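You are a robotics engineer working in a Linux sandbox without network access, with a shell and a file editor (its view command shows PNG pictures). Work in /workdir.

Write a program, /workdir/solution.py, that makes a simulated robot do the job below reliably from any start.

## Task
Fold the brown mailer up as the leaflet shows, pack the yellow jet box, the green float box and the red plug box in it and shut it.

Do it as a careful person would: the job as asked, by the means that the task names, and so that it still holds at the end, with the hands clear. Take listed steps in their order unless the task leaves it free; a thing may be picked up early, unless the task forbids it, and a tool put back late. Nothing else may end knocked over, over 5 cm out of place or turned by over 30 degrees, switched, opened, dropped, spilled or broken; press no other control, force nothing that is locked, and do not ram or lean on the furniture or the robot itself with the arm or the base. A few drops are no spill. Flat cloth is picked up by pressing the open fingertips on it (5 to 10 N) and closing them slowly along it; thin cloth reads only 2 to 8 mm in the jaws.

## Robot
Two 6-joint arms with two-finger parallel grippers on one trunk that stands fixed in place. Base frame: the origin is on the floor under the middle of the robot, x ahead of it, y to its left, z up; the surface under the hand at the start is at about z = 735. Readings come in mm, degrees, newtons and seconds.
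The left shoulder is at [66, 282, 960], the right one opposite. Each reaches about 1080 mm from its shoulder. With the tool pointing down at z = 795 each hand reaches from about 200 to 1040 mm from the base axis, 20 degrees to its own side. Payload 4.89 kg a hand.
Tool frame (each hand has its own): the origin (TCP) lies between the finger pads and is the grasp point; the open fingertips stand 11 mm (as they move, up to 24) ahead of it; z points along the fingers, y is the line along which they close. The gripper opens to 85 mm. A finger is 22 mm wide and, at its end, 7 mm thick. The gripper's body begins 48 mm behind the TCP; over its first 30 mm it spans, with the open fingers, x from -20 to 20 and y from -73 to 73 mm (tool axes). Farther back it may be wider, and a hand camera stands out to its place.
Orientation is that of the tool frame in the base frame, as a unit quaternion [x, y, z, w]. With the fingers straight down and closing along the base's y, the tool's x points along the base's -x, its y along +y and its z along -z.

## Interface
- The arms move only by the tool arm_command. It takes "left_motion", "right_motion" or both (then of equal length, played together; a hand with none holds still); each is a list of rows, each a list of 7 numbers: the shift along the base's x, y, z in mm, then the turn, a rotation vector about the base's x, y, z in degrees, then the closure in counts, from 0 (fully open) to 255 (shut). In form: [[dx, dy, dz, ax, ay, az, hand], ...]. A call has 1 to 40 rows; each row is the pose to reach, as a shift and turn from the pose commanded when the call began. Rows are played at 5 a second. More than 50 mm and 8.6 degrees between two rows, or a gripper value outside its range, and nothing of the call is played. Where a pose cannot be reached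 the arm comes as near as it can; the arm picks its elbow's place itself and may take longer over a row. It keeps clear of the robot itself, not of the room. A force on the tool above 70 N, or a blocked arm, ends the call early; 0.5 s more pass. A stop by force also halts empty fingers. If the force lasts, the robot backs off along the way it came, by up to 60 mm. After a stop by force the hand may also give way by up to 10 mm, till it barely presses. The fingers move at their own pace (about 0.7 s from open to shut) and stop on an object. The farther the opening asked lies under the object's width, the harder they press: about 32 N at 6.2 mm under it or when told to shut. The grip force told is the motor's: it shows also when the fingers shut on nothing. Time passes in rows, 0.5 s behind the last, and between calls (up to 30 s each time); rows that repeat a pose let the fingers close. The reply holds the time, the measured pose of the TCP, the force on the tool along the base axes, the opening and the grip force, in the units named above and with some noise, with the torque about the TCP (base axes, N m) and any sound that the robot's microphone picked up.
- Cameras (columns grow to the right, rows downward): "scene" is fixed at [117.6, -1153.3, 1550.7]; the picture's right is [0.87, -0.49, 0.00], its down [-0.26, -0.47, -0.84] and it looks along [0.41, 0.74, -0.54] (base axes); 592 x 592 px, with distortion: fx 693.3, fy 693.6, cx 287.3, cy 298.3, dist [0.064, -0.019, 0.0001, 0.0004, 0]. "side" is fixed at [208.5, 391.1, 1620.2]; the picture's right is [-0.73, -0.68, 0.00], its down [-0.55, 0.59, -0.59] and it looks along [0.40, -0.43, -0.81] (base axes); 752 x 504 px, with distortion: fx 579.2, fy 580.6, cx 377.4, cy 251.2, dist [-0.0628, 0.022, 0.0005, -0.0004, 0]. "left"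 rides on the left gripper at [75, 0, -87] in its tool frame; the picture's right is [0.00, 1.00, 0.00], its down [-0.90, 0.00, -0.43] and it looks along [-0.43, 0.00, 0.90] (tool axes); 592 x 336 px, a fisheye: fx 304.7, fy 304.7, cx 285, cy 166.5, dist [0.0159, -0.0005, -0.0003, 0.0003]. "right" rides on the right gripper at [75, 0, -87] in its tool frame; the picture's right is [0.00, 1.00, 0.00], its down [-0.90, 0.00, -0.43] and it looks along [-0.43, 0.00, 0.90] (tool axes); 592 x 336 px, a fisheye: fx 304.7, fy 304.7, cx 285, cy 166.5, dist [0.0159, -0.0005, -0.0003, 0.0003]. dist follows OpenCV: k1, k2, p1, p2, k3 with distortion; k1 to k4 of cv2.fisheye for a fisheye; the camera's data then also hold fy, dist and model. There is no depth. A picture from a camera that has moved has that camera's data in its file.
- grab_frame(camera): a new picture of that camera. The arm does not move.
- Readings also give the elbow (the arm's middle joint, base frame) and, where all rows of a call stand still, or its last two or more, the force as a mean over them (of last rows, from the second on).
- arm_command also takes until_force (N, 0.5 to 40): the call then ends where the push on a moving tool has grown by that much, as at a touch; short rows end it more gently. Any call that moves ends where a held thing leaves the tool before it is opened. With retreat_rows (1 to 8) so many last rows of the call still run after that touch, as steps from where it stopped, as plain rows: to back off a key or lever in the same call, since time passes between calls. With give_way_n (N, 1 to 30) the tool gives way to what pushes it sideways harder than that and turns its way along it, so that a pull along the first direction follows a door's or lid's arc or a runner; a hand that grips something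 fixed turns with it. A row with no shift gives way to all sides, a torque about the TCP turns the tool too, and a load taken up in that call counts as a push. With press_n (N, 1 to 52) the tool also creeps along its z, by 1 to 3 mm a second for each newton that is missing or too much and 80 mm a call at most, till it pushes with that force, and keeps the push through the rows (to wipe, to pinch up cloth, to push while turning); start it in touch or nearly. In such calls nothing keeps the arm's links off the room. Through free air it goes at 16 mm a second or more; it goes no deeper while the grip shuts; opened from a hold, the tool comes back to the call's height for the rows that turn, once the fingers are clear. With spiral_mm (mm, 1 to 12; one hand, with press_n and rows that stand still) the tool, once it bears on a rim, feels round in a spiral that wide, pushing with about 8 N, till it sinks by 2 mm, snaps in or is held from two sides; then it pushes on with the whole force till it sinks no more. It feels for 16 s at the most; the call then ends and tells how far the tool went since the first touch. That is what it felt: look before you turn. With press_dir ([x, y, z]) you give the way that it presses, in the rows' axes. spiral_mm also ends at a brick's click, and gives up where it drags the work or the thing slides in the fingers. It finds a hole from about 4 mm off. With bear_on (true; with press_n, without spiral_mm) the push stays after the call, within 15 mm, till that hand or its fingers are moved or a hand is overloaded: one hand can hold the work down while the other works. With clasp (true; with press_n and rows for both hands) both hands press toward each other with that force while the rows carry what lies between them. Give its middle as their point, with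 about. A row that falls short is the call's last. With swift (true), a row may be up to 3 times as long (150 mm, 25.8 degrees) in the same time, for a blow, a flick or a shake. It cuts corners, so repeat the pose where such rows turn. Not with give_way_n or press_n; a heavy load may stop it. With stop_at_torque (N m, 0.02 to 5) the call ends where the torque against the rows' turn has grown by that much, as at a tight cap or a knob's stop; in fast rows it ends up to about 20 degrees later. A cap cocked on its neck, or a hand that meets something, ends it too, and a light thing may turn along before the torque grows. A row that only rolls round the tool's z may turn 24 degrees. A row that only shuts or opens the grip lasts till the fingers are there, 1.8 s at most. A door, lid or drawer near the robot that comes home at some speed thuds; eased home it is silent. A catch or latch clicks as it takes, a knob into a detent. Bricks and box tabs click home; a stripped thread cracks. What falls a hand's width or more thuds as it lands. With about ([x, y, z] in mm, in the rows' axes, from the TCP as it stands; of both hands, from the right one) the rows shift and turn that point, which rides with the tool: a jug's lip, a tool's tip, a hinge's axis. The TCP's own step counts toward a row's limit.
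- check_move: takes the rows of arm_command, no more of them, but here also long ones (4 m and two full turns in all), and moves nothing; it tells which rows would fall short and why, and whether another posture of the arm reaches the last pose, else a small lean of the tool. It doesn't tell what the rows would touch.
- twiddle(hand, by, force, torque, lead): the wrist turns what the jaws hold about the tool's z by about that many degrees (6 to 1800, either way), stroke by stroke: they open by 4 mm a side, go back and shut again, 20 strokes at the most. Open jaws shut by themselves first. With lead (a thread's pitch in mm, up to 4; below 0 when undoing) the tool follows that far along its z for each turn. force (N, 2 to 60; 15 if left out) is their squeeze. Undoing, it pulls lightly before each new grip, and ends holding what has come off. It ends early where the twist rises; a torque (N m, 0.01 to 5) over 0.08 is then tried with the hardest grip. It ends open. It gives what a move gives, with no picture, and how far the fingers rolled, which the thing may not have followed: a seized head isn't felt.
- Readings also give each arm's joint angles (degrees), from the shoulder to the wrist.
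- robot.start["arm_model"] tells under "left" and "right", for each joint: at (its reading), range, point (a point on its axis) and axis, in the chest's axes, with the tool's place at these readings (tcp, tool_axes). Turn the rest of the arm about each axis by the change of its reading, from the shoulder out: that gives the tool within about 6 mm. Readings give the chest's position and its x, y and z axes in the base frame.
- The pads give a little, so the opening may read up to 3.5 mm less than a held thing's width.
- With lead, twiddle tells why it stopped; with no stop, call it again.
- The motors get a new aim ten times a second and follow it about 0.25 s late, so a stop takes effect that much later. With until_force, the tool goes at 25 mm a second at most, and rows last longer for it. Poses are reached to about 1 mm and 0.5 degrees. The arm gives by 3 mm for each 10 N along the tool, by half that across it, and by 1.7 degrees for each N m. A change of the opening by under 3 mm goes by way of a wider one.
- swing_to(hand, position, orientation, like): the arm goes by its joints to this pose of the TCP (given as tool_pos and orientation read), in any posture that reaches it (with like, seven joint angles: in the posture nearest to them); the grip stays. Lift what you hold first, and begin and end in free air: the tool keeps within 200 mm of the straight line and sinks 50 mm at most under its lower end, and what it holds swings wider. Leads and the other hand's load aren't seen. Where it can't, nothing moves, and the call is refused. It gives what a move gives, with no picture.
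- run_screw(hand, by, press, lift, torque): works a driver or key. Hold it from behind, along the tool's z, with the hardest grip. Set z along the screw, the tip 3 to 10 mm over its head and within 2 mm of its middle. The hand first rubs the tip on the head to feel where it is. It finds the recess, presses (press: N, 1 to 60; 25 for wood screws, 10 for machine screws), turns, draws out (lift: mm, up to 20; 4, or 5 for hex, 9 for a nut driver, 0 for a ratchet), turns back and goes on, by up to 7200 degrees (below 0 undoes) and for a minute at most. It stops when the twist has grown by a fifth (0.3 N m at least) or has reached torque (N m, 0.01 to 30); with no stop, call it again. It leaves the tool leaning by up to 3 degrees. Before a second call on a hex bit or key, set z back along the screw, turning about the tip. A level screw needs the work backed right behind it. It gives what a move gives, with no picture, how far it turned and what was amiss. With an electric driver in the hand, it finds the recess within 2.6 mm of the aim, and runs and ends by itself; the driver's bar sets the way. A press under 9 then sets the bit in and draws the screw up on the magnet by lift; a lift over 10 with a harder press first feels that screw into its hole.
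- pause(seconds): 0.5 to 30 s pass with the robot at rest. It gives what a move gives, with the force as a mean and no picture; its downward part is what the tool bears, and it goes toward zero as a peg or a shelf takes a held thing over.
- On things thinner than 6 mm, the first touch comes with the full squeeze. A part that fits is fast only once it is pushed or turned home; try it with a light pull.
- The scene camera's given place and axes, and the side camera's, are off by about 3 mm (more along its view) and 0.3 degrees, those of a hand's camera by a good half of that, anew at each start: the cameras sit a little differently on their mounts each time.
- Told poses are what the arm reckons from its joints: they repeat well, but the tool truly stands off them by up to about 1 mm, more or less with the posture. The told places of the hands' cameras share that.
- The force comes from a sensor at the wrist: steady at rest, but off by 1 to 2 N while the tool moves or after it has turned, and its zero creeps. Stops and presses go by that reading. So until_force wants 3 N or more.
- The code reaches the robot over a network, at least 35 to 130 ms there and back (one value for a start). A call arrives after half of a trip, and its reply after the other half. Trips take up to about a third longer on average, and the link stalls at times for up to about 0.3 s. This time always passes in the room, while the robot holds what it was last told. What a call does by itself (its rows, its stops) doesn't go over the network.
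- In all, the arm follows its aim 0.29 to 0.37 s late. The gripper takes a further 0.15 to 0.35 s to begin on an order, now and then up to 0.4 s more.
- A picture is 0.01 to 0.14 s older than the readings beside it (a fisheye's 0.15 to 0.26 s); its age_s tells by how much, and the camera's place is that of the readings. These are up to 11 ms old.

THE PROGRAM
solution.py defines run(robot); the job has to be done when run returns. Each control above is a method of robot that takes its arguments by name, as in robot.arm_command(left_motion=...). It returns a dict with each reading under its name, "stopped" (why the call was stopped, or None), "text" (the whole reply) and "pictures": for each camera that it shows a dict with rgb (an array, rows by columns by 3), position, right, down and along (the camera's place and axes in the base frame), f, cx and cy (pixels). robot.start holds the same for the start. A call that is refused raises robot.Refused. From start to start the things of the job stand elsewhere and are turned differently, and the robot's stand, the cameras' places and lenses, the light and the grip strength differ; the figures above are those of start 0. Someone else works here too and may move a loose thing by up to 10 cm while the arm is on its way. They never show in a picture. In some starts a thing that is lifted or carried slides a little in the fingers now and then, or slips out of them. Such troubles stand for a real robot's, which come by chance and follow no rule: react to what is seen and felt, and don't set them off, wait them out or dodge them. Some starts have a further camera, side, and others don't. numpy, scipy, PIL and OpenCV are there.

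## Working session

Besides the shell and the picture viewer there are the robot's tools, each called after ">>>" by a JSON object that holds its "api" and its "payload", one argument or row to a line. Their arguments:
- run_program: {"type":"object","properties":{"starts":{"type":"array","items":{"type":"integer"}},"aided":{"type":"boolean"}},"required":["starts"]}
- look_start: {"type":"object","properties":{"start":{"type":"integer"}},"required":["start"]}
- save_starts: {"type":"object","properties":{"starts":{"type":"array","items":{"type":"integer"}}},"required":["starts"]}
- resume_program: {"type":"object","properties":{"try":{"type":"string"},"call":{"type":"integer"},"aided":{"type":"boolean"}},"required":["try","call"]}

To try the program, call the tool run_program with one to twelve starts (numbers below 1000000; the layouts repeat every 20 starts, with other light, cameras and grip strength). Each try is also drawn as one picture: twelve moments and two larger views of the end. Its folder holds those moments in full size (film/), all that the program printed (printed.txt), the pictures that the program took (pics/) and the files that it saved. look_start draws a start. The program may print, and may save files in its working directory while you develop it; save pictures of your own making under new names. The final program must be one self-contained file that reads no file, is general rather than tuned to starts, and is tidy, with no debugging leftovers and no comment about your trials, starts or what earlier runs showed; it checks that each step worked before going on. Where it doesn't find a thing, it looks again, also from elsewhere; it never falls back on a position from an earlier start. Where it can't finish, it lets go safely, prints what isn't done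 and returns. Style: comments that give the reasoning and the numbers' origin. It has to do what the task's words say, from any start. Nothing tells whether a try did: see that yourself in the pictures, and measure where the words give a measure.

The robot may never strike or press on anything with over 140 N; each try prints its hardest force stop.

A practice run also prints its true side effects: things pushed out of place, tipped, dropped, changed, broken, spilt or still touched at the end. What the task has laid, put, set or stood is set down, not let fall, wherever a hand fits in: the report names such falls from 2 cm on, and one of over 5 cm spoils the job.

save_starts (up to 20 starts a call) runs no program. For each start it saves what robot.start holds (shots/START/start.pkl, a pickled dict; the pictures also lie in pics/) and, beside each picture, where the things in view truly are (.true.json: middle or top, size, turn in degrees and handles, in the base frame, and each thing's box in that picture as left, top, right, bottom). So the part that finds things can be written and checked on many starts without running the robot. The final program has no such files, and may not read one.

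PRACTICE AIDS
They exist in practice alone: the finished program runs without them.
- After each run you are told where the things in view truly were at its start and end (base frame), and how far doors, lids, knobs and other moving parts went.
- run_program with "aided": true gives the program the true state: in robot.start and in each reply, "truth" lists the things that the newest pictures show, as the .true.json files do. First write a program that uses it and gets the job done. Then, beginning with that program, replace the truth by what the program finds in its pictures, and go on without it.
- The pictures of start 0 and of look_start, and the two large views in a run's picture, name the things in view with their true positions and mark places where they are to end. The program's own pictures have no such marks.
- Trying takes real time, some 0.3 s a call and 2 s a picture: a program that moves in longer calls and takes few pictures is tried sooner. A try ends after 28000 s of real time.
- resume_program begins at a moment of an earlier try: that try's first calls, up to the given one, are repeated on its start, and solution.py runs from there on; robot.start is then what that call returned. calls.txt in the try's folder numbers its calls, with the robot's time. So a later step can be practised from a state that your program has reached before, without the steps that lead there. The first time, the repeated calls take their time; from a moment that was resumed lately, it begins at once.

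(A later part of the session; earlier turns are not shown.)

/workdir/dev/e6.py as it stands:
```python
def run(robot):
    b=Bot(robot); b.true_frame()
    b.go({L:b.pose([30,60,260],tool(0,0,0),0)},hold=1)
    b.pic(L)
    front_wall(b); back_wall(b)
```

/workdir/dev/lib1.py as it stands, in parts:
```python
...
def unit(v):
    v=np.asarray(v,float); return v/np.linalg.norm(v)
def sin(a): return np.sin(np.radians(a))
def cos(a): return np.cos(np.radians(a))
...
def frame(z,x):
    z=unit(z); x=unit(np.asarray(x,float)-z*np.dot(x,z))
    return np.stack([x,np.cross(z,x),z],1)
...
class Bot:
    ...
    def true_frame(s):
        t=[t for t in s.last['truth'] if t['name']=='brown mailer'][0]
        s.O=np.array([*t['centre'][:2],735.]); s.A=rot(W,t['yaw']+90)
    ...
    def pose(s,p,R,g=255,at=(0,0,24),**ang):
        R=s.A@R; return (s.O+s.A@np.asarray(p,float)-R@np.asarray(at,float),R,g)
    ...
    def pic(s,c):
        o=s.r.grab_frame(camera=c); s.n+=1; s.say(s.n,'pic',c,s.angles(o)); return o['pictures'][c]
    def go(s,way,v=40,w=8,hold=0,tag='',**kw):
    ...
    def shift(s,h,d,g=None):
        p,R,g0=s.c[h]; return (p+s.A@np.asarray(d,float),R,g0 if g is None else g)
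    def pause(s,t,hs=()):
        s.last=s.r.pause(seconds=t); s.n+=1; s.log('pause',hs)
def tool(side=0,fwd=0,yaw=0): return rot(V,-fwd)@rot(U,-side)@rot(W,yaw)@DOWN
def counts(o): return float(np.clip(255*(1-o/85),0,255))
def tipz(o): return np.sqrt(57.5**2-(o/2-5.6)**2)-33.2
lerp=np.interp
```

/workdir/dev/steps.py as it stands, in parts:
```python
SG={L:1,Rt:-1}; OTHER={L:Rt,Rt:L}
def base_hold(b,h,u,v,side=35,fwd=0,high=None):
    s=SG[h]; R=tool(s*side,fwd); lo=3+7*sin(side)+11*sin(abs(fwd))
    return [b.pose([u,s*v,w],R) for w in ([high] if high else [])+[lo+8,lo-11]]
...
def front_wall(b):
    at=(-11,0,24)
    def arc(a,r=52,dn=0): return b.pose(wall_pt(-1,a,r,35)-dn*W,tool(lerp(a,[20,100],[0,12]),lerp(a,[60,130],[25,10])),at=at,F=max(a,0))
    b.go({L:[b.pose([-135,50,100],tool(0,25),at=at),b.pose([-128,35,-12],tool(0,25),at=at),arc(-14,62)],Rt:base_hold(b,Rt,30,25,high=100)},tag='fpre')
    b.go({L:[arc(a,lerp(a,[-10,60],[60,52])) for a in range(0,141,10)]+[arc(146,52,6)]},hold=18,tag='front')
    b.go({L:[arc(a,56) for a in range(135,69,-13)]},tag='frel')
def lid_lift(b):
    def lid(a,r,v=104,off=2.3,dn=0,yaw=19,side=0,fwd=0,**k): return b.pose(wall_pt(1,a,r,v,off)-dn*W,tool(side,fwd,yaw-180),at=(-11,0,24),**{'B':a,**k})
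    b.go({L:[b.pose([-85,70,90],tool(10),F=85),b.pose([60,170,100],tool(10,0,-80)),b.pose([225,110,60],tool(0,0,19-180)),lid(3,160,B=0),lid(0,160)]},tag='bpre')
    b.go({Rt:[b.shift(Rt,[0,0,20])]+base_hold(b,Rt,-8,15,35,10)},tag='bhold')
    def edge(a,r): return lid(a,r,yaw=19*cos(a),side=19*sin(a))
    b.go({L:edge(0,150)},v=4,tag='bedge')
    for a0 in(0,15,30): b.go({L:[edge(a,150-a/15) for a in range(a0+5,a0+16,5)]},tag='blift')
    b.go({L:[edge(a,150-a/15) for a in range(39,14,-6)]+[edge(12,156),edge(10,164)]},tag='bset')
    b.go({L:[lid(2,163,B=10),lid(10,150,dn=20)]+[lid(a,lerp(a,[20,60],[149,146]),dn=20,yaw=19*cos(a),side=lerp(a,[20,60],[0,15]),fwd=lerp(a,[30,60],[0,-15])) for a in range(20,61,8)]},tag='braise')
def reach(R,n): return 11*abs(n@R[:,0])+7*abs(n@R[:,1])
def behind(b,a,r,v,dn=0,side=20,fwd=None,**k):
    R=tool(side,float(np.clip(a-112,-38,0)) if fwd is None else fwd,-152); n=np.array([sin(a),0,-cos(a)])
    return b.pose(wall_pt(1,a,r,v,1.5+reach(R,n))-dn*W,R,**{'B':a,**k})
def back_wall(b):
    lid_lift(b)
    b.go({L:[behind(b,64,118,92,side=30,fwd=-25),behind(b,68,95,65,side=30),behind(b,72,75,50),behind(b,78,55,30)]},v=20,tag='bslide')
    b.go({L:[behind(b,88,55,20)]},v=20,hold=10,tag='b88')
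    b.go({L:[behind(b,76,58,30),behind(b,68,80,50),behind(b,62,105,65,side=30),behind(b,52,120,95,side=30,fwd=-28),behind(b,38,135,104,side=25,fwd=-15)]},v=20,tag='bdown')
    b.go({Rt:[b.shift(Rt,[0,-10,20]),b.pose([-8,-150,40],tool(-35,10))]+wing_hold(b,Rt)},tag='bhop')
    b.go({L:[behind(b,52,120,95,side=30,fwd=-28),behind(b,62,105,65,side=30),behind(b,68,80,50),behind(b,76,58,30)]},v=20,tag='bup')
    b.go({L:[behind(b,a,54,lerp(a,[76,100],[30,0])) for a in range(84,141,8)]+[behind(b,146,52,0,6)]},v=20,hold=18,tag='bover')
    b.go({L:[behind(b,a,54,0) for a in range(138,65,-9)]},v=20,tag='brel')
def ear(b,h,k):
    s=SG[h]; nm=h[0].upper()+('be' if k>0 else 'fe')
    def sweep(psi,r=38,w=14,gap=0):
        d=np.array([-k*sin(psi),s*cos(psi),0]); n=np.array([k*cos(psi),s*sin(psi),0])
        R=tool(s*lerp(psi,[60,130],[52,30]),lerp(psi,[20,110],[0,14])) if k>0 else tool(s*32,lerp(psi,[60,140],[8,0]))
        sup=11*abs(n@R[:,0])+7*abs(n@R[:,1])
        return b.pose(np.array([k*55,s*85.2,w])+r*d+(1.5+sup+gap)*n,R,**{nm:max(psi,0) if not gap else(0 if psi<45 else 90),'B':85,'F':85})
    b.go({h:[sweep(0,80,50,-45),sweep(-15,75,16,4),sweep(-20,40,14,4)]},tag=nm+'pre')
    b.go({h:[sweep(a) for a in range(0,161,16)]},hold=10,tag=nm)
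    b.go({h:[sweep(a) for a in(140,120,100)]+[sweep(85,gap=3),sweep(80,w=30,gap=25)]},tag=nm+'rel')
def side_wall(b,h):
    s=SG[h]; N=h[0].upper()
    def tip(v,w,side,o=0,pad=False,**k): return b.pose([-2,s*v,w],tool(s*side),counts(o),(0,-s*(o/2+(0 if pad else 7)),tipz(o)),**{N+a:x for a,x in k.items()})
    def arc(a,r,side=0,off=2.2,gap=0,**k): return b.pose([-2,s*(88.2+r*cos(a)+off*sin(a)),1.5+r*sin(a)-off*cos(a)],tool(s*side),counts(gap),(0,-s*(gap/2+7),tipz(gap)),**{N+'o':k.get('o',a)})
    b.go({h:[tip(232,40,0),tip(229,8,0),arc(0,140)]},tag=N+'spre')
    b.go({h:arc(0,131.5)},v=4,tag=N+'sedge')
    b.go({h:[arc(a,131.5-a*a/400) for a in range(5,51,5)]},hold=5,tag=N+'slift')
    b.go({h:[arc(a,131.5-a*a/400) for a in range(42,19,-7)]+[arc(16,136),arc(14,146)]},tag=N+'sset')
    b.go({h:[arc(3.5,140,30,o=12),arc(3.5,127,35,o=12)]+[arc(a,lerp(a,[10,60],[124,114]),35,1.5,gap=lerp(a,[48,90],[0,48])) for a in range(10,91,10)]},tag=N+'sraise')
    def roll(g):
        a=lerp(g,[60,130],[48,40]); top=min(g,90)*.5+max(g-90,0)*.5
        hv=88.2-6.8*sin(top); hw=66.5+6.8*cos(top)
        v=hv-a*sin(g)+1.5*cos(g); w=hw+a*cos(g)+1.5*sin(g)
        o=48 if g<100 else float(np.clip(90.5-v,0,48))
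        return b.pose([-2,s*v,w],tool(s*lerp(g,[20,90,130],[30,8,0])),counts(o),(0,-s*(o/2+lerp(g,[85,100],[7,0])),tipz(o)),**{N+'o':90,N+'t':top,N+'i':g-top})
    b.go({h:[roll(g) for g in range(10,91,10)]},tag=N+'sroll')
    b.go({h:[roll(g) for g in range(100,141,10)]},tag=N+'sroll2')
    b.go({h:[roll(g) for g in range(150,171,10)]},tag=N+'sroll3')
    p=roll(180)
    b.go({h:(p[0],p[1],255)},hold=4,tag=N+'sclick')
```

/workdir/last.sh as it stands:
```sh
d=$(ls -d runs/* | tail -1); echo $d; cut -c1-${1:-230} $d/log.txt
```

>>> {"api": "run_program", "payload": {
  "starts": [14],
  "aided": true
}}

```text
start 14: the program ran to its end; ended at 58 s after 20 calls; force stops 0; side effects: parts mailer lid is still touched; parts mailer right inner is still touched; picture: runs/011_start14/film.png
truly, at the start (base frame, mm): brown mailer middle [510.0, 83.0, 736.0], turned -90.0 degrees; yellow jet box middle [510.0, 402.0, 743.0], turned -81.0 degrees; brown mailer inside top [514.0, 83.0, 738.0], turned -90.0 degrees; green float box middle [678.0, 319.0, 747.0], turned -146.0 degrees; red plug box middle [494.0, -287.0, 746.0], turned -45.0 degrees; brown mailer left inner wall middle [509.0, 275.0, 736.0], turned to 0.0 degrees (shut 90.0, open 0.0); brown mailer left wall top middle [509.0, 240.0, 736.0], turned to 0.0 degrees (shut 90.0, open 0.0); brown mailer left outer wall middle [510.0, 204.0, 736.0], turned to -0.0 degrees (shut 90.0, open 0.0); brown mailer left front ear middle [425.0, 192.0, 736.0], turned to -0.0 degrees (shut 90.0, open 0.0); brown mailer left back ear middle [595.0, 192.0, 736.0], turned to 0.0 degrees (shut 90.0, open 0.0); brown mailer left lid wing middle [681.0, 184.0, 736.0], turned to 0.0 degrees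 (shut 90.0, open 0.0); mailer leaflet middle [747.0, -348.0, 868.0], turned -91.0 degrees; brown mailer right back ear middle [595.0, -25.0, 736.0], turned to 0.0 degrees (shut 90.0, open 0.0); brown mailer front wall middle [424.0, 83.0, 736.0], turned to -0.0 degrees (shut 90.0, open 0.0); brown mailer right lid wing middle [682.0, -17.0, 736.0], turned to 0.0 degrees (shut 90.0, open 0.0); brown mailer back wall middle [597.0, 83.0, 736.0], turned to -0.0 degrees (shut 90.0, open 0.0)
truly, at the end (base frame, mm): brown mailer middle [508.0, 82.0, 736.0], turned -89.0 degrees; yellow jet box middle [510.0, 402.0, 743.0], turned -81.0 degrees; brown mailer inside top [512.0, 82.0, 738.0], turned -89.0 degrees; green float box middle [678.0, 319.0, 747.0], turned -146.0 degrees; red plug box middle [494.0, -287.0, 746.0], turned -45.0 degrees; brown mailer right inner wall middle [512.0, -110.0, 736.0], turned to 0.8 degrees (shut 90.0, open 0.0); brown mailer lid middle [588.0, 84.0, 787.0], turned to 122.8 degrees (shut 90.0, open 0.0); brown mailer right wall top middle [511.0, -75.0, 736.0], turned to -0.7 degrees (shut 90.0, open 0.0); brown mailer back wall middle [593.0, 84.0, 743.0], turned to 12.2 degrees (shut 90.0, open 0.0); brown mailer right outer wall middle [510.0, -39.0, 736.0], turned to -0.0 degrees (shut 90.0, open 0.0); brown mailer tuck flap middle [531.0, 82.0, 845.0], turned to -1.0 degrees (shut 90.0, open 0.0); brown mailer left lid wing middle [586.0, 184.0, 788.0], turned to -1.8 degrees (shut 90.0, open 0.0); brown mailer right front ear middle [439.0, -28.0, 763.0], turned to -10.5 degrees (shut 90.0, open 0.0); brown mailer right back ear middle [594.0, -25.0, 743.0], turned to 0.0 degrees (shut 90.0, open 0.0); brown mailer right lid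 wing middle [591.0, -17.0, 788.0], turned to -1.3 degrees (shut 90.0, open 0.0); brown mailer left back ear middle [589.0, 192.0, 743.0], turned to 0.0 degrees (shut 90.0, open 0.0)
truly, parts that move: brown mailer left inner wall turns from 90 (shut) to 0 (open) degrees: 0 at the start, 0 to 0 on the way, 0 at the end; brown mailer left wall top turns from 90 (shut) to 0 (open) degrees: 0 at the start, 0 to 0 on the way, -0 at the end; brown mailer left outer wall turns from 90 (shut) to 0 (open) degrees: -0 at the start, -0 to -0 on the way, 0 at the end; brown mailer left front ear turns from 90 (shut) to 0 (open) degrees: -0 at the start, -26.9 to -0 on the way, -10.5 at the end; brown mailer left back ear turns from 90 (shut) to 0 (open) degrees: 0 at the start, 0 to 0 on the way, 0 at the end; brown mailer left lid wing turns from 90 (shut) to 0 (open) degrees: 0 at the start, -14.9 to 11.1 on the way, -1.8 at the end; brown mailer right back ear turns from 90 (shut) to 0 (open) degrees: 0 at the start, 0 to 0.1 on the way, 0 at the end; brown mailer front wall turns from 90 (shut) to 0 (open) degrees: -0 at the start, -0 to 146.3 on the way, 61.9 at the end
```

```bash
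cd /workdir; sh last.sh 260
```

```text
runs/011_start14
1  t=1.9/3 | l tip[29.6,59.8,259.5] e[-0.4,-0.2,-0.5] F[-0.1,0.4,0.0] o85.2  [([510,83,736],-90,0)]
2 pic left  [([510,83,736],-90,0)]
3 fpre t=5.1/10 | l tip[-124.1,35.6,-19.7] e[-0.4,0.6,-0.1] F[-0.9,-0.7,-0.8] o0.0 | r tip[30.2,-24.7,3.8] e[0.2,0.2,7.7] F[-3.7,-0.1,19.4] o0.0  [([510,83,736],-90,0)]
4 front t=12.7/34 | l tip[-21.6,34.8,28.7] e[0.7,-0.1,4.7] F[-2.4,-0.4,12.4] o0.0 F=146 Lfe=-27 Rfe=-27 [([511,84,736],-90,0)]
5 frel t=14.6/40 | l tip[-84.9,35.1,49.9] e[-0.3,0.2,0.5] F[0.0,0.3,-1.1] o0.0 F=83 Lfe=-10 Rfe=-10 [([511,84,736],-90,0)]
6 bpre t=20.7/56 | l tip[224.6,107.8,-0.1] e[0.1,0.2,0.7] F[2.4,-3.0,2.5] o0.0 F=83 Rfe=-10 [([511,84,736],-90,0)]
7 bhold t=22.2/61 | r tip[-7.8,-15.1,5.1] e[0.1,-0.2,7.1] F[-1.4,-1.3,16.8] o0.0 F=82 Lfe=-10 Rfe=-10 [([511,84,736],-90,0)]
8 bedge t=23.5/66 | l tip[217.2,109.5,-0.1] e[2.6,1.8,0.7] F[12.3,0.8,0.0] o0.0 F=82 Lfe=-10 Rfe=-10 [([510,84,736],-90,0)]
9 blift t=24.9/71 | l tip[211.5,109.6,38.6] e[2.3,2.0,1.0] F[9.2,1.3,0.5] o0.0 B=9 F=82 Lfe=-10 Lid=9 Lw=3 Rfe=-10 [([510,84,736],-90,0)]
10 blift t=26.2/75 | l tip[196.2,108.1,73.9] e[2.0,1.0,0.9] F[7.1,-1.0,0.5] o0.0 B=17 F=82 Lfe=-10 Lid=17 Lw=11 Rfe=-10 [([510,84,736],-90,0)]
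11 blift t=27.5/80 | l tip[170.6,106.8,103.9] e[0.1,0.3,0.6] F[2.8,-2.8,-0.3] o0.0 F=82 Lfe=-10 Rfe=-10 [([510,84,736],-90,0)]
12 bset t=29.6/86 | l tip[226.5,107.1,27.9] e[0.3,-0.4,0.4] F[2.3,-3.1,0.6] o0.0 F=82 Lfe=-10 Lid=3 Rfe=-10 [([510,84,736],-90,0)]
13 braise t=32.0/93 | l tip[139.8,105.8,103.6] e[0.4,0.0,0.1] F[3.9,-1.2,-1.1] o0.0 B=17 F=82 Lfe=-10 Lid=59 Lw=9 Rfe=-10 Ro=1 [([507,83,736],-89,0)]
14 bslide t=34.7/104 | l tip[80.1,31.0,54.1] e[1.3,1.0,1.6] F[7.3,3.5,3.4] o0.0 B=7 F=82 Lid=124 Lw=1 Rfe=-10 Ro=1 T=-6 [([507,83,736],-89,0)]
15 b88 t=37.8/113 | l tip[73.0,21.4,58.6] e[3.3,1.5,2.6] F[14.1,3.6,4.4] o0.0 B=8 F=82 Lid=126 Lw=1 Rfe=-10 Ro=1 T=-14 [([507,83,736],-89,0)]
16 bdown t=40.5/124 | l tip[167.4,104.0,75.5] e[-0.2,0.1,0.0] F[2.6,-1.9,-0.4] o0.0 B=4 F=82 Lfe=-10 Lid=69 Lw=1 Rfe=-10 Ro=1 T=-1 [([507,84,736],-89,0)]
17 bhop t=45.8/134 | r tip[0.5,-169.0,0.9] e[0.5,0.1,8.6] F[-5.6,5.0,24.1] o65.5 B=4 Lid=69 Lw=1 Rfe=-10 T=-1 [([508,82,737],-89,0)]
18 bup t=48.1/142 | l tip[81.2,30.1,54.4] e[-0.1,-0.0,-0.0] F[4.4,0.7,1.3] o0.0 B=6 Lid=124 Lw=1 Rfe=-10 Ri=1 T=-1 [([508,82,737],-89,0)]
19 bover t=54.6/160 | l tip[16.3,-0.5,38.8] e[0.1,-0.3,6.7] F[-0.7,-1.8,17.4] o0.0 B=48 F=62 Lid=143 Lw=-15 Rfe=-10 Ri=1 Rt=-1 Rw=-15 T=-5 [([508,82,736],-89,0)]
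20 brel t=58.0/172 | l tip[89.0,0.2,45.3] e[0.1,0.3,0.3] F[3.7,0.7,2.1] o0.0 B=12 Lid=123 Lw=-2 Rfe=-10 Ri=1 Rt=-1 Rw=-1 T=-1 [([508,82,736],-89,0)]
```

```bash
cd /workdir
cat > dev/e7.py <<'E'
RESUME=('011_start14',5)
def run(robot):
    b=Bot(robot)
    b.go({L:b.pose([-95,60,110],tool(10),F=83),Rt:[b.shift(Rt,[0,0,20]),b.pose([10,-190,70],tool(-35))]},tag='tr')
    b.go({L:base_hold(b,L,0,35,35,5,100)},tag='lh')
    b.pic(Rt); b.pause(.5); b.true_frame()
    ear(b,Rt,-1)
    side_wall(b,Rt)
    b.go({Rt:b.shift(Rt,[0,0,0],counts(50))},hold=5,tag='open')
    b.go({Rt:b.pose([0,-50,130],tool(0),0),L:[b.shift(L,[0,0,20]),b.pose([0,150,150],tool(30))]},hold=2,tag='up')
    b.pic(Rt); b.pic('scene')
E
cat dev/lib1.py dev/steps.py dev/e7.py > solution.py
```

```text
(no output)
```

>>> {"api": "resume_program", "payload": {
  "try": "011_start14",
  "call": 5,
  "aided": true
}}

```text
start 14: the program ran to its end; ended at 54 s after 20 calls; force stops 0; side effects: none; picture: runs/012_start14/film.png
truly, at the start (base frame, mm): brown mailer middle [510.0, 83.0, 736.0], turned -90.0 degrees; yellow jet box middle [510.0, 402.0, 743.0], turned -81.0 degrees; brown mailer inside top [514.0, 83.0, 738.0], turned -90.0 degrees; green float box middle [678.0, 319.0, 747.0], turned -146.0 degrees; red plug box middle [494.0, -287.0, 746.0], turned -45.0 degrees; brown mailer left inner wall middle [509.0, 275.0, 736.0], turned to 0.0 degrees (shut 90.0, open 0.0); brown mailer left wall top middle [509.0, 240.0, 736.0], turned to 0.0 degrees (shut 90.0, open 0.0); brown mailer left outer wall middle [510.0, 204.0, 736.0], turned to -0.0 degrees (shut 90.0, open 0.0); brown mailer left front ear middle [425.0, 192.0, 736.0], turned to -0.0 degrees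 (shut 90.0, open 0.0); brown mailer left back ear middle [595.0, 192.0, 736.0], turned to 0.0 degrees (shut 90.0, open 0.0); brown mailer left lid wing middle [681.0, 184.0, 736.0], turned to 0.0 degrees (shut 90.0, open 0.0); mailer leaflet middle [747.0, -348.0, 868.0], turned -91.0 degrees; brown mailer right back ear middle [595.0, -25.0, 736.0], turned to 0.0 degrees (shut 90.0, open 0.0); brown mailer front wall middle [424.0, 83.0, 736.0], turned to -0.0 degrees (shut 90.0, open 0.0); brown mailer right lid wing middle [682.0, -17.0, 736.0], turned to 0.0 degrees (shut 90.0, open 0.0); brown mailer back wall middle [597.0, 83.0, 736.0], turned to -0.0 degrees (shut 90.0, open 0.0)
truly, at the end (base frame, mm): brown mailer middle [509.0, 84.0, 736.0], turned -92.0 degrees; yellow jet box middle [510.0, 402.0, 743.0], turned -81.0 degrees; brown mailer inside top [513.0, 84.0, 738.0], turned -92.0 degrees; green float box middle [678.0, 319.0, 747.0], turned -146.0 degrees; red plug box middle [494.0, -287.0, 746.0], turned -45.0 degrees; brown mailer right front ear middle [472.0, -3.0, 770.0], turned to 82.9 degrees (shut 90.0, open 0.0); brown mailer front wall middle [451.0, 86.0, 768.0], turned to 82.8 degrees (shut 90.0, open 0.0); brown mailer left front ear middle [451.0, 194.0, 767.0], turned to -10.5 degrees (shut 90.0, open 0.0); brown mailer right outer wall middle [505.0, -37.0, 737.0], turned to 0.6 degrees (shut 90.0, open 0.0); brown mailer left wall top middle [514.0, 240.0, 737.0], turned to -0.0 degrees (shut 90.0, open 0.0); brown mailer left inner wall middle [516.0, 276.0, 737.0], turned to -0.0 degrees (shut 90.0, open 0.0); brown mailer left outer wall middle [513.0, 205.0, 737.0], turned to 0.3 degrees (shut 90.0, open 0.0); brown mailer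 back wall middle [596.0, 81.0, 737.0], turned to 0.0 degrees (shut 90.0, open 0.0); brown mailer right back ear middle [591.0, -28.0, 737.0], turned to 0.0 degrees (shut 90.0, open 0.0); brown mailer right wall top middle [504.0, -73.0, 737.0], turned to -0.5 degrees (shut 90.0, open 0.0); brown mailer left back ear middle [598.0, 190.0, 737.0], turned to 0.0 degrees (shut 90.0, open 0.0)
truly, parts that move: brown mailer left inner wall turns from 90 (shut) to 0 (open) degrees: 0 at the start, 0 to 0 on the way, -0 at the end; brown mailer left wall top turns from 90 (shut) to 0 (open) degrees: 0 at the start, 0 to 0 on the way, -0 at the end; brown mailer left outer wall turns from 90 (shut) to 0 (open) degrees: -0 at the start, -0 to 0.3 on the way, 0.3 at the end; brown mailer left front ear turns from 90 (shut) to 0 (open) degrees: -0 at the start, -26.9 to -0 on the way, -10.5 at the end; brown mailer left back ear turns from 90 (shut) to 0 (open) degrees: 0 at the start, 0 to 0 on the way, 0 at the end; brown mailer left lid wing turns from 90 (shut) to 0 (open) degrees: 0 at the start, 0 to 0 on the way, 0 at the end; brown mailer right back ear turns from 90 (shut) to 0 (open) degrees: 0 at the start, 0 to 0.1 on the way, 0 at the end; brown mailer front wall turns from 90 (shut) to 0 (open) degrees: -0 at the start, -0 to 146.3 on the way, 82.8 at the end
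```

```bash
cd /workdir; sh last.sh 260
```

```text
runs/012_start14
6 tr t=16.9/34 | l tip[-94.7,59.9,110.0] e[0.3,-0.1,-0.0] F[-0.3,0.8,-0.3] o0.0 | r tip[10.3,-190.2,70.4] e[0.3,-0.3,0.3] F[-0.7,0.6,-1.4] o0.0 F=83 Lfe=-10 Rfe=-10 [([511,84,736],-90,0)]
7 lh t=19.2/39 | l tip[0.7,34.6,4.3] e[0.7,-0.3,7.2] F[-1.1,1.2,22.3] o0.0 F=82 Lfe=-10 Rfe=-10 [([511,83,736],-90,0)]
8 pic right F=82 Lfe=-10 Rfe=-10 [([511,83,736],-90,0)]
9 pause t=20.4/44 F=82 Lfe=-10 Rfe=-10 [([511,83,736],-90,0)]
10 Rfepre t=22.1/47 | r tip[-87.0,-116.5,14.4] e[-1.1,0.1,0.4] F[-0.7,0.4,-0.7] o0.0 F=82 Lfe=-10 Rfe=-10 [([511,83,736],-90,0)]
11 Rfe t=27.1/57 | r tip[-29.0,-54.2,14.5] e[-0.1,0.1,0.4] F[0.1,-0.3,-0.4] o0.0 F=78 Lfe=-10 Rfe=155 [([511,83,736],-90,0)]
12 Rferel t=28.8/61 | r tip[-24.0,-126.1,30.0] e[-0.6,-0.6,-0.0] F[-0.4,0.6,-1.1] o0.0 F=78 Lfe=-10 Rfe=86 [([511,83,736],-90,0)]
13 Rspre t=30.9/67 | r tip[-2.3,-235.2,-0.2] e[-0.3,0.0,0.5] F[-1.6,-1.0,4.5] o0.0 F=78 Lfe=-10 Rfe=86 [([511,83,736],-90,0)]
14 Rsedge t=32.2/69 | r tip[-2.2,-228.6,0.0] e[-0.2,-1.8,0.7] F[-0.4,-3.4,0.7] o0.0 F=78 Lfe=-10 Rfe=86 [([511,83,736],-90,0)]
15 Rslift t=35.9/81 | r tip[-2.7,-177.5,96.0] e[-0.7,-0.1,-0.1] F[-1.0,-0.8,-0.3] o0.0 F=78 Lfe=-10 Rfe=86 [([511,83,736],-90,0)]
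16 Rsset t=37.8/84 | r tip[-2.6,-237.3,35.2] e[-0.6,0.1,0.5] F[-0.4,0.6,0.0] o0.0 F=78 Lfe=-10 Rfe=86 [([511,83,736],-90,0)]
17 Rsraise t=41.3/94 | r tip[-3.2,-113.4,95.6] e[-1.1,0.1,0.2] F[0.0,-0.3,-0.6] o48.7 F=78 Lfe=-10 Rfe=86 [([511,83,736],-90,0)]
18 Rsroll t=43.8/103 | r tip[-2.2,-66.9,66.4] e[-0.2,-0.1,0.3] F[-0.1,0.1,0.1] o48.7 F=78 Lfe=-10 Rfe=86 [([511,83,736],-90,0)]
19 Rsroll2 t=45.6/109 | r tip[-1.2,-73.4,39.8] e[0.7,-0.7,1.7] F[2.1,-0.2,3.1] o35.5 F=79 Lfe=-10 Rfe=82 [([511,83,736],-90,0)]
20 Rsroll3 t=46.9/113 | r tip[0.9,-82.3,31.7] e[2.7,-0.3,3.5] F[6.3,-0.9,6.0] o17.5 F=87 Lfe=-10 Rfe=81 Ro=1 [([510,83,736],-91,0)]
21 Rsclick t=48.6/117 | r tip[-0.4,-85.8,28.5] e[1.4,-0.6,1.7] F[4.6,-0.6,2.9] o0.0 F=85 Lfe=-10 Rfe=85 [([509,84,736],-92,0)]
22 open t=51.5/124 | r tip[-0.5,-85.4,28.3] e[1.2,-0.2,1.5] F[-0.5,0.0,0.4] o50.4 F=83 Lfe=-10 Rfe=83 [([509,84,736],-92,0)]
23 up t=54.2/130 | r tip[-0.0,-49.8,129.7] e[0.0,0.2,-0.3] F[-0.0,0.0,0.1] o85.2 | l tip[-0.3,150.1,150.2] e[-0.2,0.1,0.2] F[0.0,2.9,-0.0] o0.0 F=83 Lfe=-10 Rfe=83 [([509,84,736],-92,0)]
24 pic right F=83 Lfe=-10 Rfe=83 [([509,84,736],-92,0)]
25 pic scene F=83 Lfe=-10 Rfe=83 [([509,84,736],-92,0)]
```

```bash
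cd /workdir; cat > dev/e8.py <<'E'
DIG=1
def run(robot):
    b=Bot(robot); b.true_frame()
    b.go({L:b.pose([260,60,200],tool(0,0,0),0)},hold=1)
    b.pic(L)
    b.go({Rt:base_hold(b,Rt,30,0,high=100)})
    for name,R,g,at in[('xface',tool(0),255,(11,0,24)),('back',tool(0,0,-90),255,(0,-7,24)),('pad',tool(0,-5,-90),counts(70),(0,35,tipz(70)))]:
        def P(u,w): return b.pose([u,0,w+(0.6 if name=='pad' else 0)],R,g,at)
        b.go({L:[P(290,30),P(287,8)]},hold=3,tag=name)
        for d,v in[(2,2),(4,2),(4,11),(7,11)]:
            b.go({L:[P(287,8),P(287,-.7)]},v=8,tag='  zero')
            b.go({L:P(282.3-d,-.7)},v=3,tag=f'  in{d}')
            b.go({L:P(282.3-d-.8,9.3)},v=v,tag=f'  up{v}')
            b.go({L:P(282.3-d,2)},v=4,tag='  dn')
        b.go({L:[P(287,3),P(290,30)]},tag='  dn')
E
cat dev/lib1.py dev/steps.py dev/e8.py > solution.py
```

```text
(no output)
```

>>> {"api": "run_program", "payload": {
  "starts": [14],
  "aided": true
}}

```text
start 14: the program ran to its end; ended at 83 s after 57 calls; force stops 0; side effects: parts mailer is still touched; picture: runs/013_start14/film.png
truly, at the start (base frame, mm): brown mailer middle [510.0, 83.0, 736.0], turned -90.0 degrees; yellow jet box middle [510.0, 402.0, 743.0], turned -81.0 degrees; brown mailer inside top [514.0, 83.0, 738.0], turned -90.0 degrees; green float box middle [678.0, 319.0, 747.0], turned -146.0 degrees; red plug box middle [494.0, -287.0, 746.0], turned -45.0 degrees; brown mailer left inner wall middle [509.0, 275.0, 736.0], turned to 0.0 degrees (shut 90.0, open 0.0); brown mailer left wall top middle [509.0, 240.0, 736.0], turned to 0.0 degrees (shut 90.0, open 0.0); brown mailer left outer wall middle [510.0, 204.0, 736.0], turned to -0.0 degrees (shut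 90.0, open 0.0); brown mailer left front ear middle [425.0, 192.0, 736.0], turned to -0.0 degrees (shut 90.0, open 0.0); brown mailer left back ear middle [595.0, 192.0, 736.0], turned to 0.0 degrees (shut 90.0, open 0.0); brown mailer left lid wing middle [681.0, 184.0, 736.0], turned to 0.0 degrees (shut 90.0, open 0.0); mailer leaflet middle [747.0, -348.0, 868.0], turned -91.0 degrees; brown mailer right back ear middle [595.0, -25.0, 736.0], turned to 0.0 degrees (shut 90.0, open 0.0); brown mailer front wall middle [424.0, 83.0, 736.0], turned to -0.0 degrees (shut 90.0, open 0.0); brown mailer right lid wing middle [682.0, -17.0, 736.0], turned to 0.0 degrees (shut 90.0, open 0.0); brown mailer back wall middle [597.0, 83.0, 736.0], turned to -0.0 degrees (shut 90.0, open 0.0)
truly, at the end (base frame, mm): brown mailer middle [509.0, 84.0, 736.0], turned -89.0 degrees; yellow jet box middle [510.0, 402.0, 743.0], turned -81.0 degrees; brown mailer inside top [513.0, 84.0, 738.0], turned -89.0 degrees; green float box middle [678.0, 319.0, 747.0], turned -146.0 degrees; red plug box middle [494.0, -287.0, 746.0], turned -45.0 degrees; brown mailer tuck flap middle [761.0, 88.0, 738.0], turned to 1.4 degrees (shut 90.0, open 0.0); brown mailer back wall middle [595.0, 85.0, 736.0], turned to 0.0 degrees (shut 90.0, open 0.0); brown mailer lid middle [680.0, 86.0, 737.0], turned to 0.5 degrees (shut 90.0, open 0.0); brown mailer right back ear middle [595.0, -24.0, 736.0], turned to 0.0 degrees (shut 90.0, open 0.0); brown mailer right outer wall middle [511.0, -37.0, 737.0], turned to 0.1 degrees (shut 90.0, open 0.0); brown mailer front wall middle [423.0, 83.0, 736.0], turned to -0.0 degrees (shut 90.0, open 0.0); brown mailer left back ear middle [592.0, 194.0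, 737.0], turned to 0.0 degrees (shut 90.0, open 0.0); brown mailer right lid wing middle [682.0, -15.0, 737.0], turned to -0.0 degrees (shut 90.0, open 0.0); brown mailer left outer wall middle [507.0, 205.0, 737.0], turned to 0.0 degrees (shut 90.0, open 0.0); brown mailer left lid wing middle [679.0, 187.0, 737.0], turned to -0.0 degrees (shut 90.0, open 0.0); brown mailer right wall top middle [511.0, -73.0, 737.0], turned to -0.0 degrees (shut 90.0, open 0.0)
truly, parts that move: brown mailer left inner wall turns from 90 (shut) to 0 (open) degrees: 0 at the start, 0 to 0 on the way, 0 at the end; brown mailer left wall top turns from 90 (shut) to 0 (open) degrees: 0 at the start, 0 to 0 on the way, 0 at the end; brown mailer left outer wall turns from 90 (shut) to 0 (open) degrees: -0 at the start, -0 to -0 on the way, 0 at the end; brown mailer left front ear turns from 90 (shut) to 0 (open) degrees: -0 at the start, -0 to -0 on the way, 0 at the end; brown mailer left back ear turns from 90 (shut) to 0 (open) degrees: 0 at the start, 0 to 0 on the way, 0 at the end; brown mailer left lid wing turns from 90 (shut) to 0 (open) degrees: 0 at the start, 0 to 0 on the way, -0 at the end; brown mailer right back ear turns from 90 (shut) to 0 (open) degrees: 0 at the start, 0 to 0 on the way, 0 at the end; brown mailer front wall turns from 90 (shut) to 0 (open) degrees: -0 at the start, -0 to -0 on the way, -0 at the end
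```

```bash
cd /workdir; sh last.sh 260 | grep -v ' dn ' | sed 's/t=[0-9./]* //'
```

```text
runs/013_start14
1  | l tip[259.8,60.3,200.0] e[-0.2,0.3,0.0] F[-0.5,0.3,0.5] o85.2  [([510,83,736],-90,0)]
2 pic left  [([510,83,736],-90,0)]
3  | r tip[30.0,0.1,4.1] e[0.0,-0.0,7.9] F[-3.1,-0.8,19.7] o0.0  [([510,84,736],-90,0)]
4 xface | l tip[297.5,0.2,8.2] e[-0.5,0.3,0.2] F[0.0,0.2,0.2] o0.0  [([510,84,736],-90,0)]
5   zero | l tip[297.1,0.0,-0.2] e[-0.9,0.1,0.5] F[-0.3,0.1,0.3] o0.0  [([510,84,736],-90,0)]
6   in2 | l tip[293.6,0.4,-0.2] e[2.2,0.5,0.5] F[6.0,-0.4,0.0] o0.0  [([510,84,736],-90,0)]
7   up2 | l tip[293.4,0.4,10.9] e[2.7,0.5,1.6] F[8.8,-0.4,-0.1] o0.0 B=1.2 Lid=2.1 [([510,84,736],-90,0)]
9   zero | l tip[297.6,0.3,0.2] e[-0.4,0.4,0.9] F[-0.1,0.0,0.5] o0.0  [([510,84,736],-90,0)]
10   in4 | l tip[293.3,0.7,1.3] e[3.7,0.8,2.0] F[11.9,-0.6,-0.2] o0.0 Lid=0.7 [([510,84,736],-90,0)]
11   up2 | l tip[292.7,0.8,11.4] e[3.9,0.9,2.1] F[10.6,0.7,0.0] o0.0 B=1.3 Lid=2.8 [([510,84,736],-90,0)]
13   zero | l tip[297.3,0.3,0.0] e[-0.7,0.4,0.7] F[-0.1,0.4,0.7] o0.0  [([510,84,736],-90,0)]
14   in4 | l tip[293.1,0.2,0.8] e[3.5,0.3,1.5] F[11.1,0.8,-0.1] o0.0  [([510,84,736],-90,0)]
15   up11 | l tip[292.6,0.3,11.7] e[3.8,0.4,2.4] F[12.4,-1.1,0.2] o0.0 B=1.0 Lid=3.0 [([510,84,736],-90,0)]
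17   zero | l tip[297.3,0.1,-0.1] e[-0.7,0.2,0.6] F[-0.4,0.0,0.4] o0.0  [([510,84,736],-90,0)]
18   in7 | l tip[292.3,0.6,2.2] e[5.5,0.7,2.9] F[16.2,0.5,-0.3] o0.0 Lid=1.0 [([509,84,736],-90,0)]
19   up11 | l tip[291.3,1.0,12.4] e[5.3,1.1,3.1] F[17.4,0.3,0.7] o0.0 Lid=4.2 T=1.0 [([509,84,736],-89,0)]
22 back | l tip[293.9,-0.1,8.6] e[-0.1,0.0,0.6] F[2.1,-1.9,0.3] o0.0 T=1.0 [([509,84,736],-89,0)]
23   zero | l tip[294.1,-0.1,-0.2] e[0.1,0.0,0.5] F[1.4,-0.9,1.6] o0.0 T=1.0 [([509,84,736],-89,0)]
24   in2 | l tip[287.1,0.2,-0.2] e[-0.2,0.2,0.5] F[3.2,-2.2,1.6] o0.0 T=1.0 [([509,84,736],-89,0)]
25   up2 | l tip[287.2,0.1,8.6] e[0.7,0.1,-0.7] F[2.9,-1.8,0.1] o0.0 B=1.5 Lid=1.4 T=1.0 [([509,84,736],-89,0)]
27   zero | l tip[293.7,0.3,-0.1] e[-0.3,0.4,0.6] F[1.4,-1.6,2.6] o0.0 T=1.0 [([509,84,736],-89,0)]
28   in4 | l tip[287.0,0.1,-0.2] e[1.5,0.1,0.5] F[8.5,-2.7,0.7] o0.0 T=1.0 [([509,84,736],-89,0)]
29   up2 | l tip[286.5,-0.1,9.3] e[1.9,-0.1,0.0] F[7.7,-2.5,-0.1] o0.0 B=1.3 Lid=2.0 T=1.0 [([509,84,736],-89,0)]
31   zero | l tip[293.5,0.2,-0.3] e[-0.5,0.3,0.4] F[1.3,-1.2,2.4] o0.0 T=1.0 [([509,84,736],-89,0)]
32   in4 | l tip[286.9,0.2,-0.2] e[1.5,0.2,0.5] F[7.1,-2.8,0.4] o0.0 T=1.0 [([509,84,736],-89,0)]
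33   up11 | l tip[286.2,0.2,8.8] e[1.6,0.2,-0.5] F[9.1,-1.3,-0.2] o0.0 B=1.1 Lid=2.1 T=1.0 [([509,84,736],-89,0)]
35   zero | l tip[294.1,0.3,0.0] e[0.1,0.3,0.7] F[1.5,-1.9,2.0] o0.0 T=1.0 [([509,84,736],-89,0)]
36   in7 | l tip[286.4,0.2,0.1] e[3.8,0.3,0.8] F[15.0,-3.2,0.7] o0.0 Lid=0.7 T=1.0 [([509,84,736],-89,0)]
37   up11 | l tip[285.8,0.4,9.9] e[4.0,0.5,0.6] F[14.4,-3.1,0.7] o0.0 Lid=3.2 T=2.1 [([509,84,736],-89,0)]
40 pad | l tip[251.2,-0.1,3.8] e[-0.3,-0.1,-0.1] F[2.0,-1.5,0.5] o70.1 T=1.4 [([509,84,736],-89,0)]
41   zero | l tip[251.6,0.6,-4.5] e[0.1,0.6,0.3] F[1.7,-2.1,2.0] o70.1 T=1.4 [([509,84,736],-89,0)]
42   in2 | l tip[245.3,0.1,-4.8] e[0.5,0.1,-0.0] F[5.5,-1.6,2.3] o70.8 T=1.4 [([509,84,736],-89,0)]
43   up2 | l tip[244.8,0.1,4.8] e[0.7,0.1,-0.4] F[7.4,-2.5,-0.1] o70.8 B=1.5 Lid=1.9 T=1.4 [([509,84,736],-89,0)]
45   zero | l tip[251.3,-0.3,-4.6] e[-0.2,-0.3,0.2] F[1.1,-2.6,3.1] o70.1 T=1.4 [([509,84,736],-89,0)]
46   in4 | l tip[245.1,0.6,-4.9] e[2.2,0.6,-0.1] F[8.9,-1.1,1.0] o70.8 T=1.4 [([509,84,736],-89,0)]
47   up2 | l tip[244.5,0.6,5.0] e[2.4,0.6,-0.2] F[9.3,-1.6,-0.1] o71.3 B=1.4 Lid=2.1 T=1.4 [([509,84,736],-89,0)]
49   zero | l tip[251.0,0.4,-4.5] e[-0.5,0.4,0.3] F[1.1,-1.2,2.2] o70.1 T=1.4 [([509,84,736],-89,0)]
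50   in4 | l tip[245.0,0.4,-5.0] e[2.1,0.4,-0.2] F[9.6,-1.7,0.3] o71.3 T=1.4 [([509,84,736],-89,0)]
51   up11 | l tip[244.4,0.4,5.5] e[2.2,0.4,0.3] F[10.1,-2.7,0.0] o71.3 B=1.4 Lid=2.3 T=1.4 [([509,84,736],-89,0)]
53   zero | l tip[251.2,-0.0,-4.6] e[-0.3,0.0,0.2] F[1.5,-1.2,2.2] o70.1 T=1.4 [([509,84,736],-89,0)]
54   in7 | l tip[244.3,0.7,-4.4] e[4.3,0.7,0.4] F[14.8,-2.7,0.6] o72.0 T=1.4 [([509,84,736],-89,0)]
55   up11 | l tip[243.6,0.7,6.4] e[4.3,0.7,1.2] F[15.6,-1.8,0.6] o72.0 B=0.7 Lid=3.6 T=1.4 [([509,84,736],-89,0)]
```

```bash
cd /workdir
python3 - <<'E'
s=open('/workdir/dev/steps.py').read()
a=s.index('def lid_lift'); e=s.index('def ear(')
new='''def reach(R,n): return 11*abs(n@R[:,0])+7*abs(n@R[:,1])
def low_hold(b,h):
    s=SG[h]; a=unit([-.35,s*.78,.52]); R=frame(-a,[-.2,0,1]); p=np.array([-22,s*55,3+reach(R,W)])
    return [b.pose(p+W*d,R) for d in(40,8,-12)]
def back_wall(b):
    o=50
    def pad(u,w,fwd=0,o=o,v=0,**k): return b.pose([u,v,w],tool(0,fwd,-90),counts(o),(0,o/2,tipz(o)),**k)
    def edge(a,r,dn=0,fwd=-7): return pad(223.5+r*cos(a)+1.4*sin(a),1.5+r*sin(a)-1.4*cos(a)-dn,fwd,T=a)
    b.go({L:[pad(290,60,-7),pad(288,8,-7),edge(0,65)],Rt:low_hold(b,Rt)},tag='tpre')
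    b.go({L:edge(0,54.5)},v=3,tag='tedge')
    for a0 in(0,25): b.go({L:[edge(a,54.5) for a in range(a0+5,a0+26,5)]},tag='tlift')
    b.go({L:[edge(a,56) for a in(42,34,26)]+[edge(20,58),edge(18,66)]},tag='tset')
    b.go({L:[pad(286,6,T=20),pad(277,6)]+[edge(a,56,lerp(a,[20,90],[15,24]),0) for a in range(30,91,10)]},tag='tup')
    def held(a,r=167.5,**k):
        t=lerp(a,[0,90,140],[90,90,135]); R=tool(0,t-90,-90)
        return b.pose([54+r*cos(a)+33*cos(t),0,1.5+r*sin(a)+33*sin(t)],R,**{'B':a,'T':t-a,**k})
    b.go({L:[pad(225,34.5,o=x) for x in(38,26,14)]+[held(0,169.5)]},hold=3,tag='tpinch')
    for a0 in(0,45,90): b.go({L:[held(a,lerp(a,[0,90],[169.5,167.5])) for a in np.arange(a0+7.5,a0+46,7.5)]},tag='braise')
    b.pause(4,[L,Rt])
    b.go({L:[held(a,168.5) for a in range(127,76,-7)]},tag='bdown')
    b.go({L:b.shift(L,[0,0,0],counts(50))},hold=4,tag='bopen')
    b.go({L:b.shift(L,[0,0,40])},tag='bopen')
'''
s=s[:a]+new+s[e:]
a=s.index('def side_wall')
s=s[:a]+'''def side_wall(b,h):
    s=SG[h]; N=h[0].upper()
    def tip(v,w,side,o=0,y=None,**k): return b.pose([-2,s*v,w],tool(s*side),counts(o),(0,s*(-o/2-7 if y is None else y),tipz(o)),**{N+a[0]:x for a,x in k.items()})
    def arc(a,r): return tip(156.6+r*cos(a)+2.2*sin(a),1.5+r*sin(a)-2.2*cos(a),0,t=a/2,i=a/2)
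    b.go({h:[tip(232,40,0),tip(229,8,0),arc(0,72)]},tag=N+'spre')
    b.go({h:arc(0,61.5)},v=3,tag=N+'sedge')
    for a0 in(0,30): b.go({h:[arc(a,61.5) for a in range(a0+6,a0+31,6)]},tag=N+'slift')
    b.go({h:[arc(a,63) for a in(52,44,36,28)]+[arc(22,66),arc(20,76)]},tag=N+'sset')
    b.go({h:[tip(228,12,30),tip(214,11,40),tip(202,22,42)]+[tip(v,w,sd,o,out=a,t=l/2,i=l/2) for v,w,sd,o,a,l in[(192,40,45,0,7,33),(180,57,48,0,15,40),(165,73,50,15,25,45),(147,86,52,30,35,50)]]},tag=N+'sraise')
    b.go({h:[tip(v,w,sd,o,out=a,t=l/2,i=l/2) for v,w,sd,o,a,l in[(129,95,54,45,45,52),(110,100,55,60,55,55),(92,101,55,62,65,55)]]},tag=N+'sraise')
    def wrap(w,side,o,l): return tip(90.2,w,side,o,o/2,out=90,t=l/2,i=l/2)
    b.go({h:[wrap(42,55,62,55)]},v=12,tag=N+'sraise')
    b.go({h:[wrap(50,30,52,75),wrap(52,10,42,100)]},w=6,tag=N+'sroll')
    b.go({h:[wrap(42,3,38,120),wrap(36,0,32,135)]},v=5,w=4,tag=N+'sroll')
    b.go({h:[wrap(32,0,24,150),wrap(30,0,18,160)]},hold=2,tag=N+'sroll')
    p=wrap(30,0,10,180)
    b.go({h:(p[0],p[1],255)},hold=4,tag=N+'sclick')
'''
s=s.replace("Rt:base_hold(b,Rt,30,25,high=100)},tag='fpre')","Rt:[b.shift(Rt,[0,0,25])]+base_hold(b,Rt,24,25,high=40)},tag='fpre')")
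open('/workdir/dev/steps.py','w').write(s)
open('/workdir/dev/e6.py','w').write('''def run(robot):
    b=Bot(robot); b.true_frame()
    b.go({L:b.pose([150,20,260],tool(0,0,0),0)},hold=1)
    b.pic(L)
    back_wall(b)
    b.go({L:b.pose([-60,100,230],tool(0,0,0))},tag='tr')
    b.pic(L)
    front_wall(b)
''')
E
cat dev/steps.py dev/e6.py > /tmp/x.py; python3 dry.py /tmp/x.py 510,83 tup.5,braise.5,fpre.3,front.15 tpre,braise,fpre,front | cut -c1-200 | awk 'NR<4||NR>17'; python3 dry.py /tmp/x.py 460,0 x tpre | tail -1
```

```text
tpre.0 |l q[15,54,57,104,88,-75] |r q[17,48,131,226,50,136]
tpre.1 |l |r armlow33
tpre.2 |l q[15,57,59,110,88,-75] |r q[17,57,128,232,50,136] base*0 base:pad0 F:fol3 Rfe:fol4 Ro:link1 table-2 armlow13
braise.2 |l T*0 T:pad0 |r base*0 base:pad0 F:fol3 Rfe:fol4 Ro:link1 table-2 armlow13
braise.3 |l T*0 T:pad0 |r base*0 base:pad0 F:fol3 Rfe:fol4 Ro:link1 table-2 armlow13
braise.4 |l T*0 T:pad0 |r base*0 base:pad0 F:fol3 Rfe:fol4 Ro:link1 Rw:cam3 table-2 armlow13
braise.5 |l q[40,13,139,185,115,-57] T*0 T:pad0 |r base*0 base:pad0 F:fol3 T:cam4 Rfe:fol4 Ro:link1 Rw:body0 table-2 armlow13
fpre.0 |l q[33,6,146,174,103,31] |r q[17,53,130,229,50,136] armlow38
fpre.1 |l table-8 |r
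fpre.2 |l F*2 F:pad1 table-11 |r
fpre.3 |l q[33,34,144,199,103,31] F*2 F:pad1 table-11 |r q[21,42,111,167,58,25] base*0 base:pad0 table3
front.0 |l q[33,31,144,196,103,31] F*0 table4 |r base*0 base:pad0 table3
front.1 |l F*0 |r base*0 base:pad0 table3
front.2 |l F*0 |r base*0 base:pad0 table3
front.3 |l F*0 F:pad4 |r base*0 base:pad0 table3
front.4 |l F*0 F:pad3 |r base*0 base:pad0 table3
front.5 |l F*0 F:pad1 |r base*0 base:pad0 table3
front.6 |l F*0 F:pad0 |r base*0 base:pad0 table3
front.7 |l F*0 F:pad1 |r base*0 base:pad0 table3
front.8 |l F*0 F:pad2 |r base*0 base:pad0 table3
front.9 |l F*0 F:pad4 |r base*0 base:pad0 table3
front.10 |l F*0 |r base*0 base:pad0 table3
front.11 |l F*0 |r base*0 base:pad0 table3
front.12 |l F*0 |r base*0 base:pad0 table3
front.13 |l F*0 |r base*0 base:pad0 table3
front.14 |l F*0 |r base*0 base:pad0 table3 HH50
front.15 |l q[16,24,131,168,81,16] F*0 |r base*0 base:pad0 F:link4 table3 HH45
tpre.2 |l q[22,57,61,111,87,-69] |r q[5,60,143,241,42,124] base*0 base:pad0 F:fol3 Rfe:fol4 Ro:link1 table-2 armlow26
```

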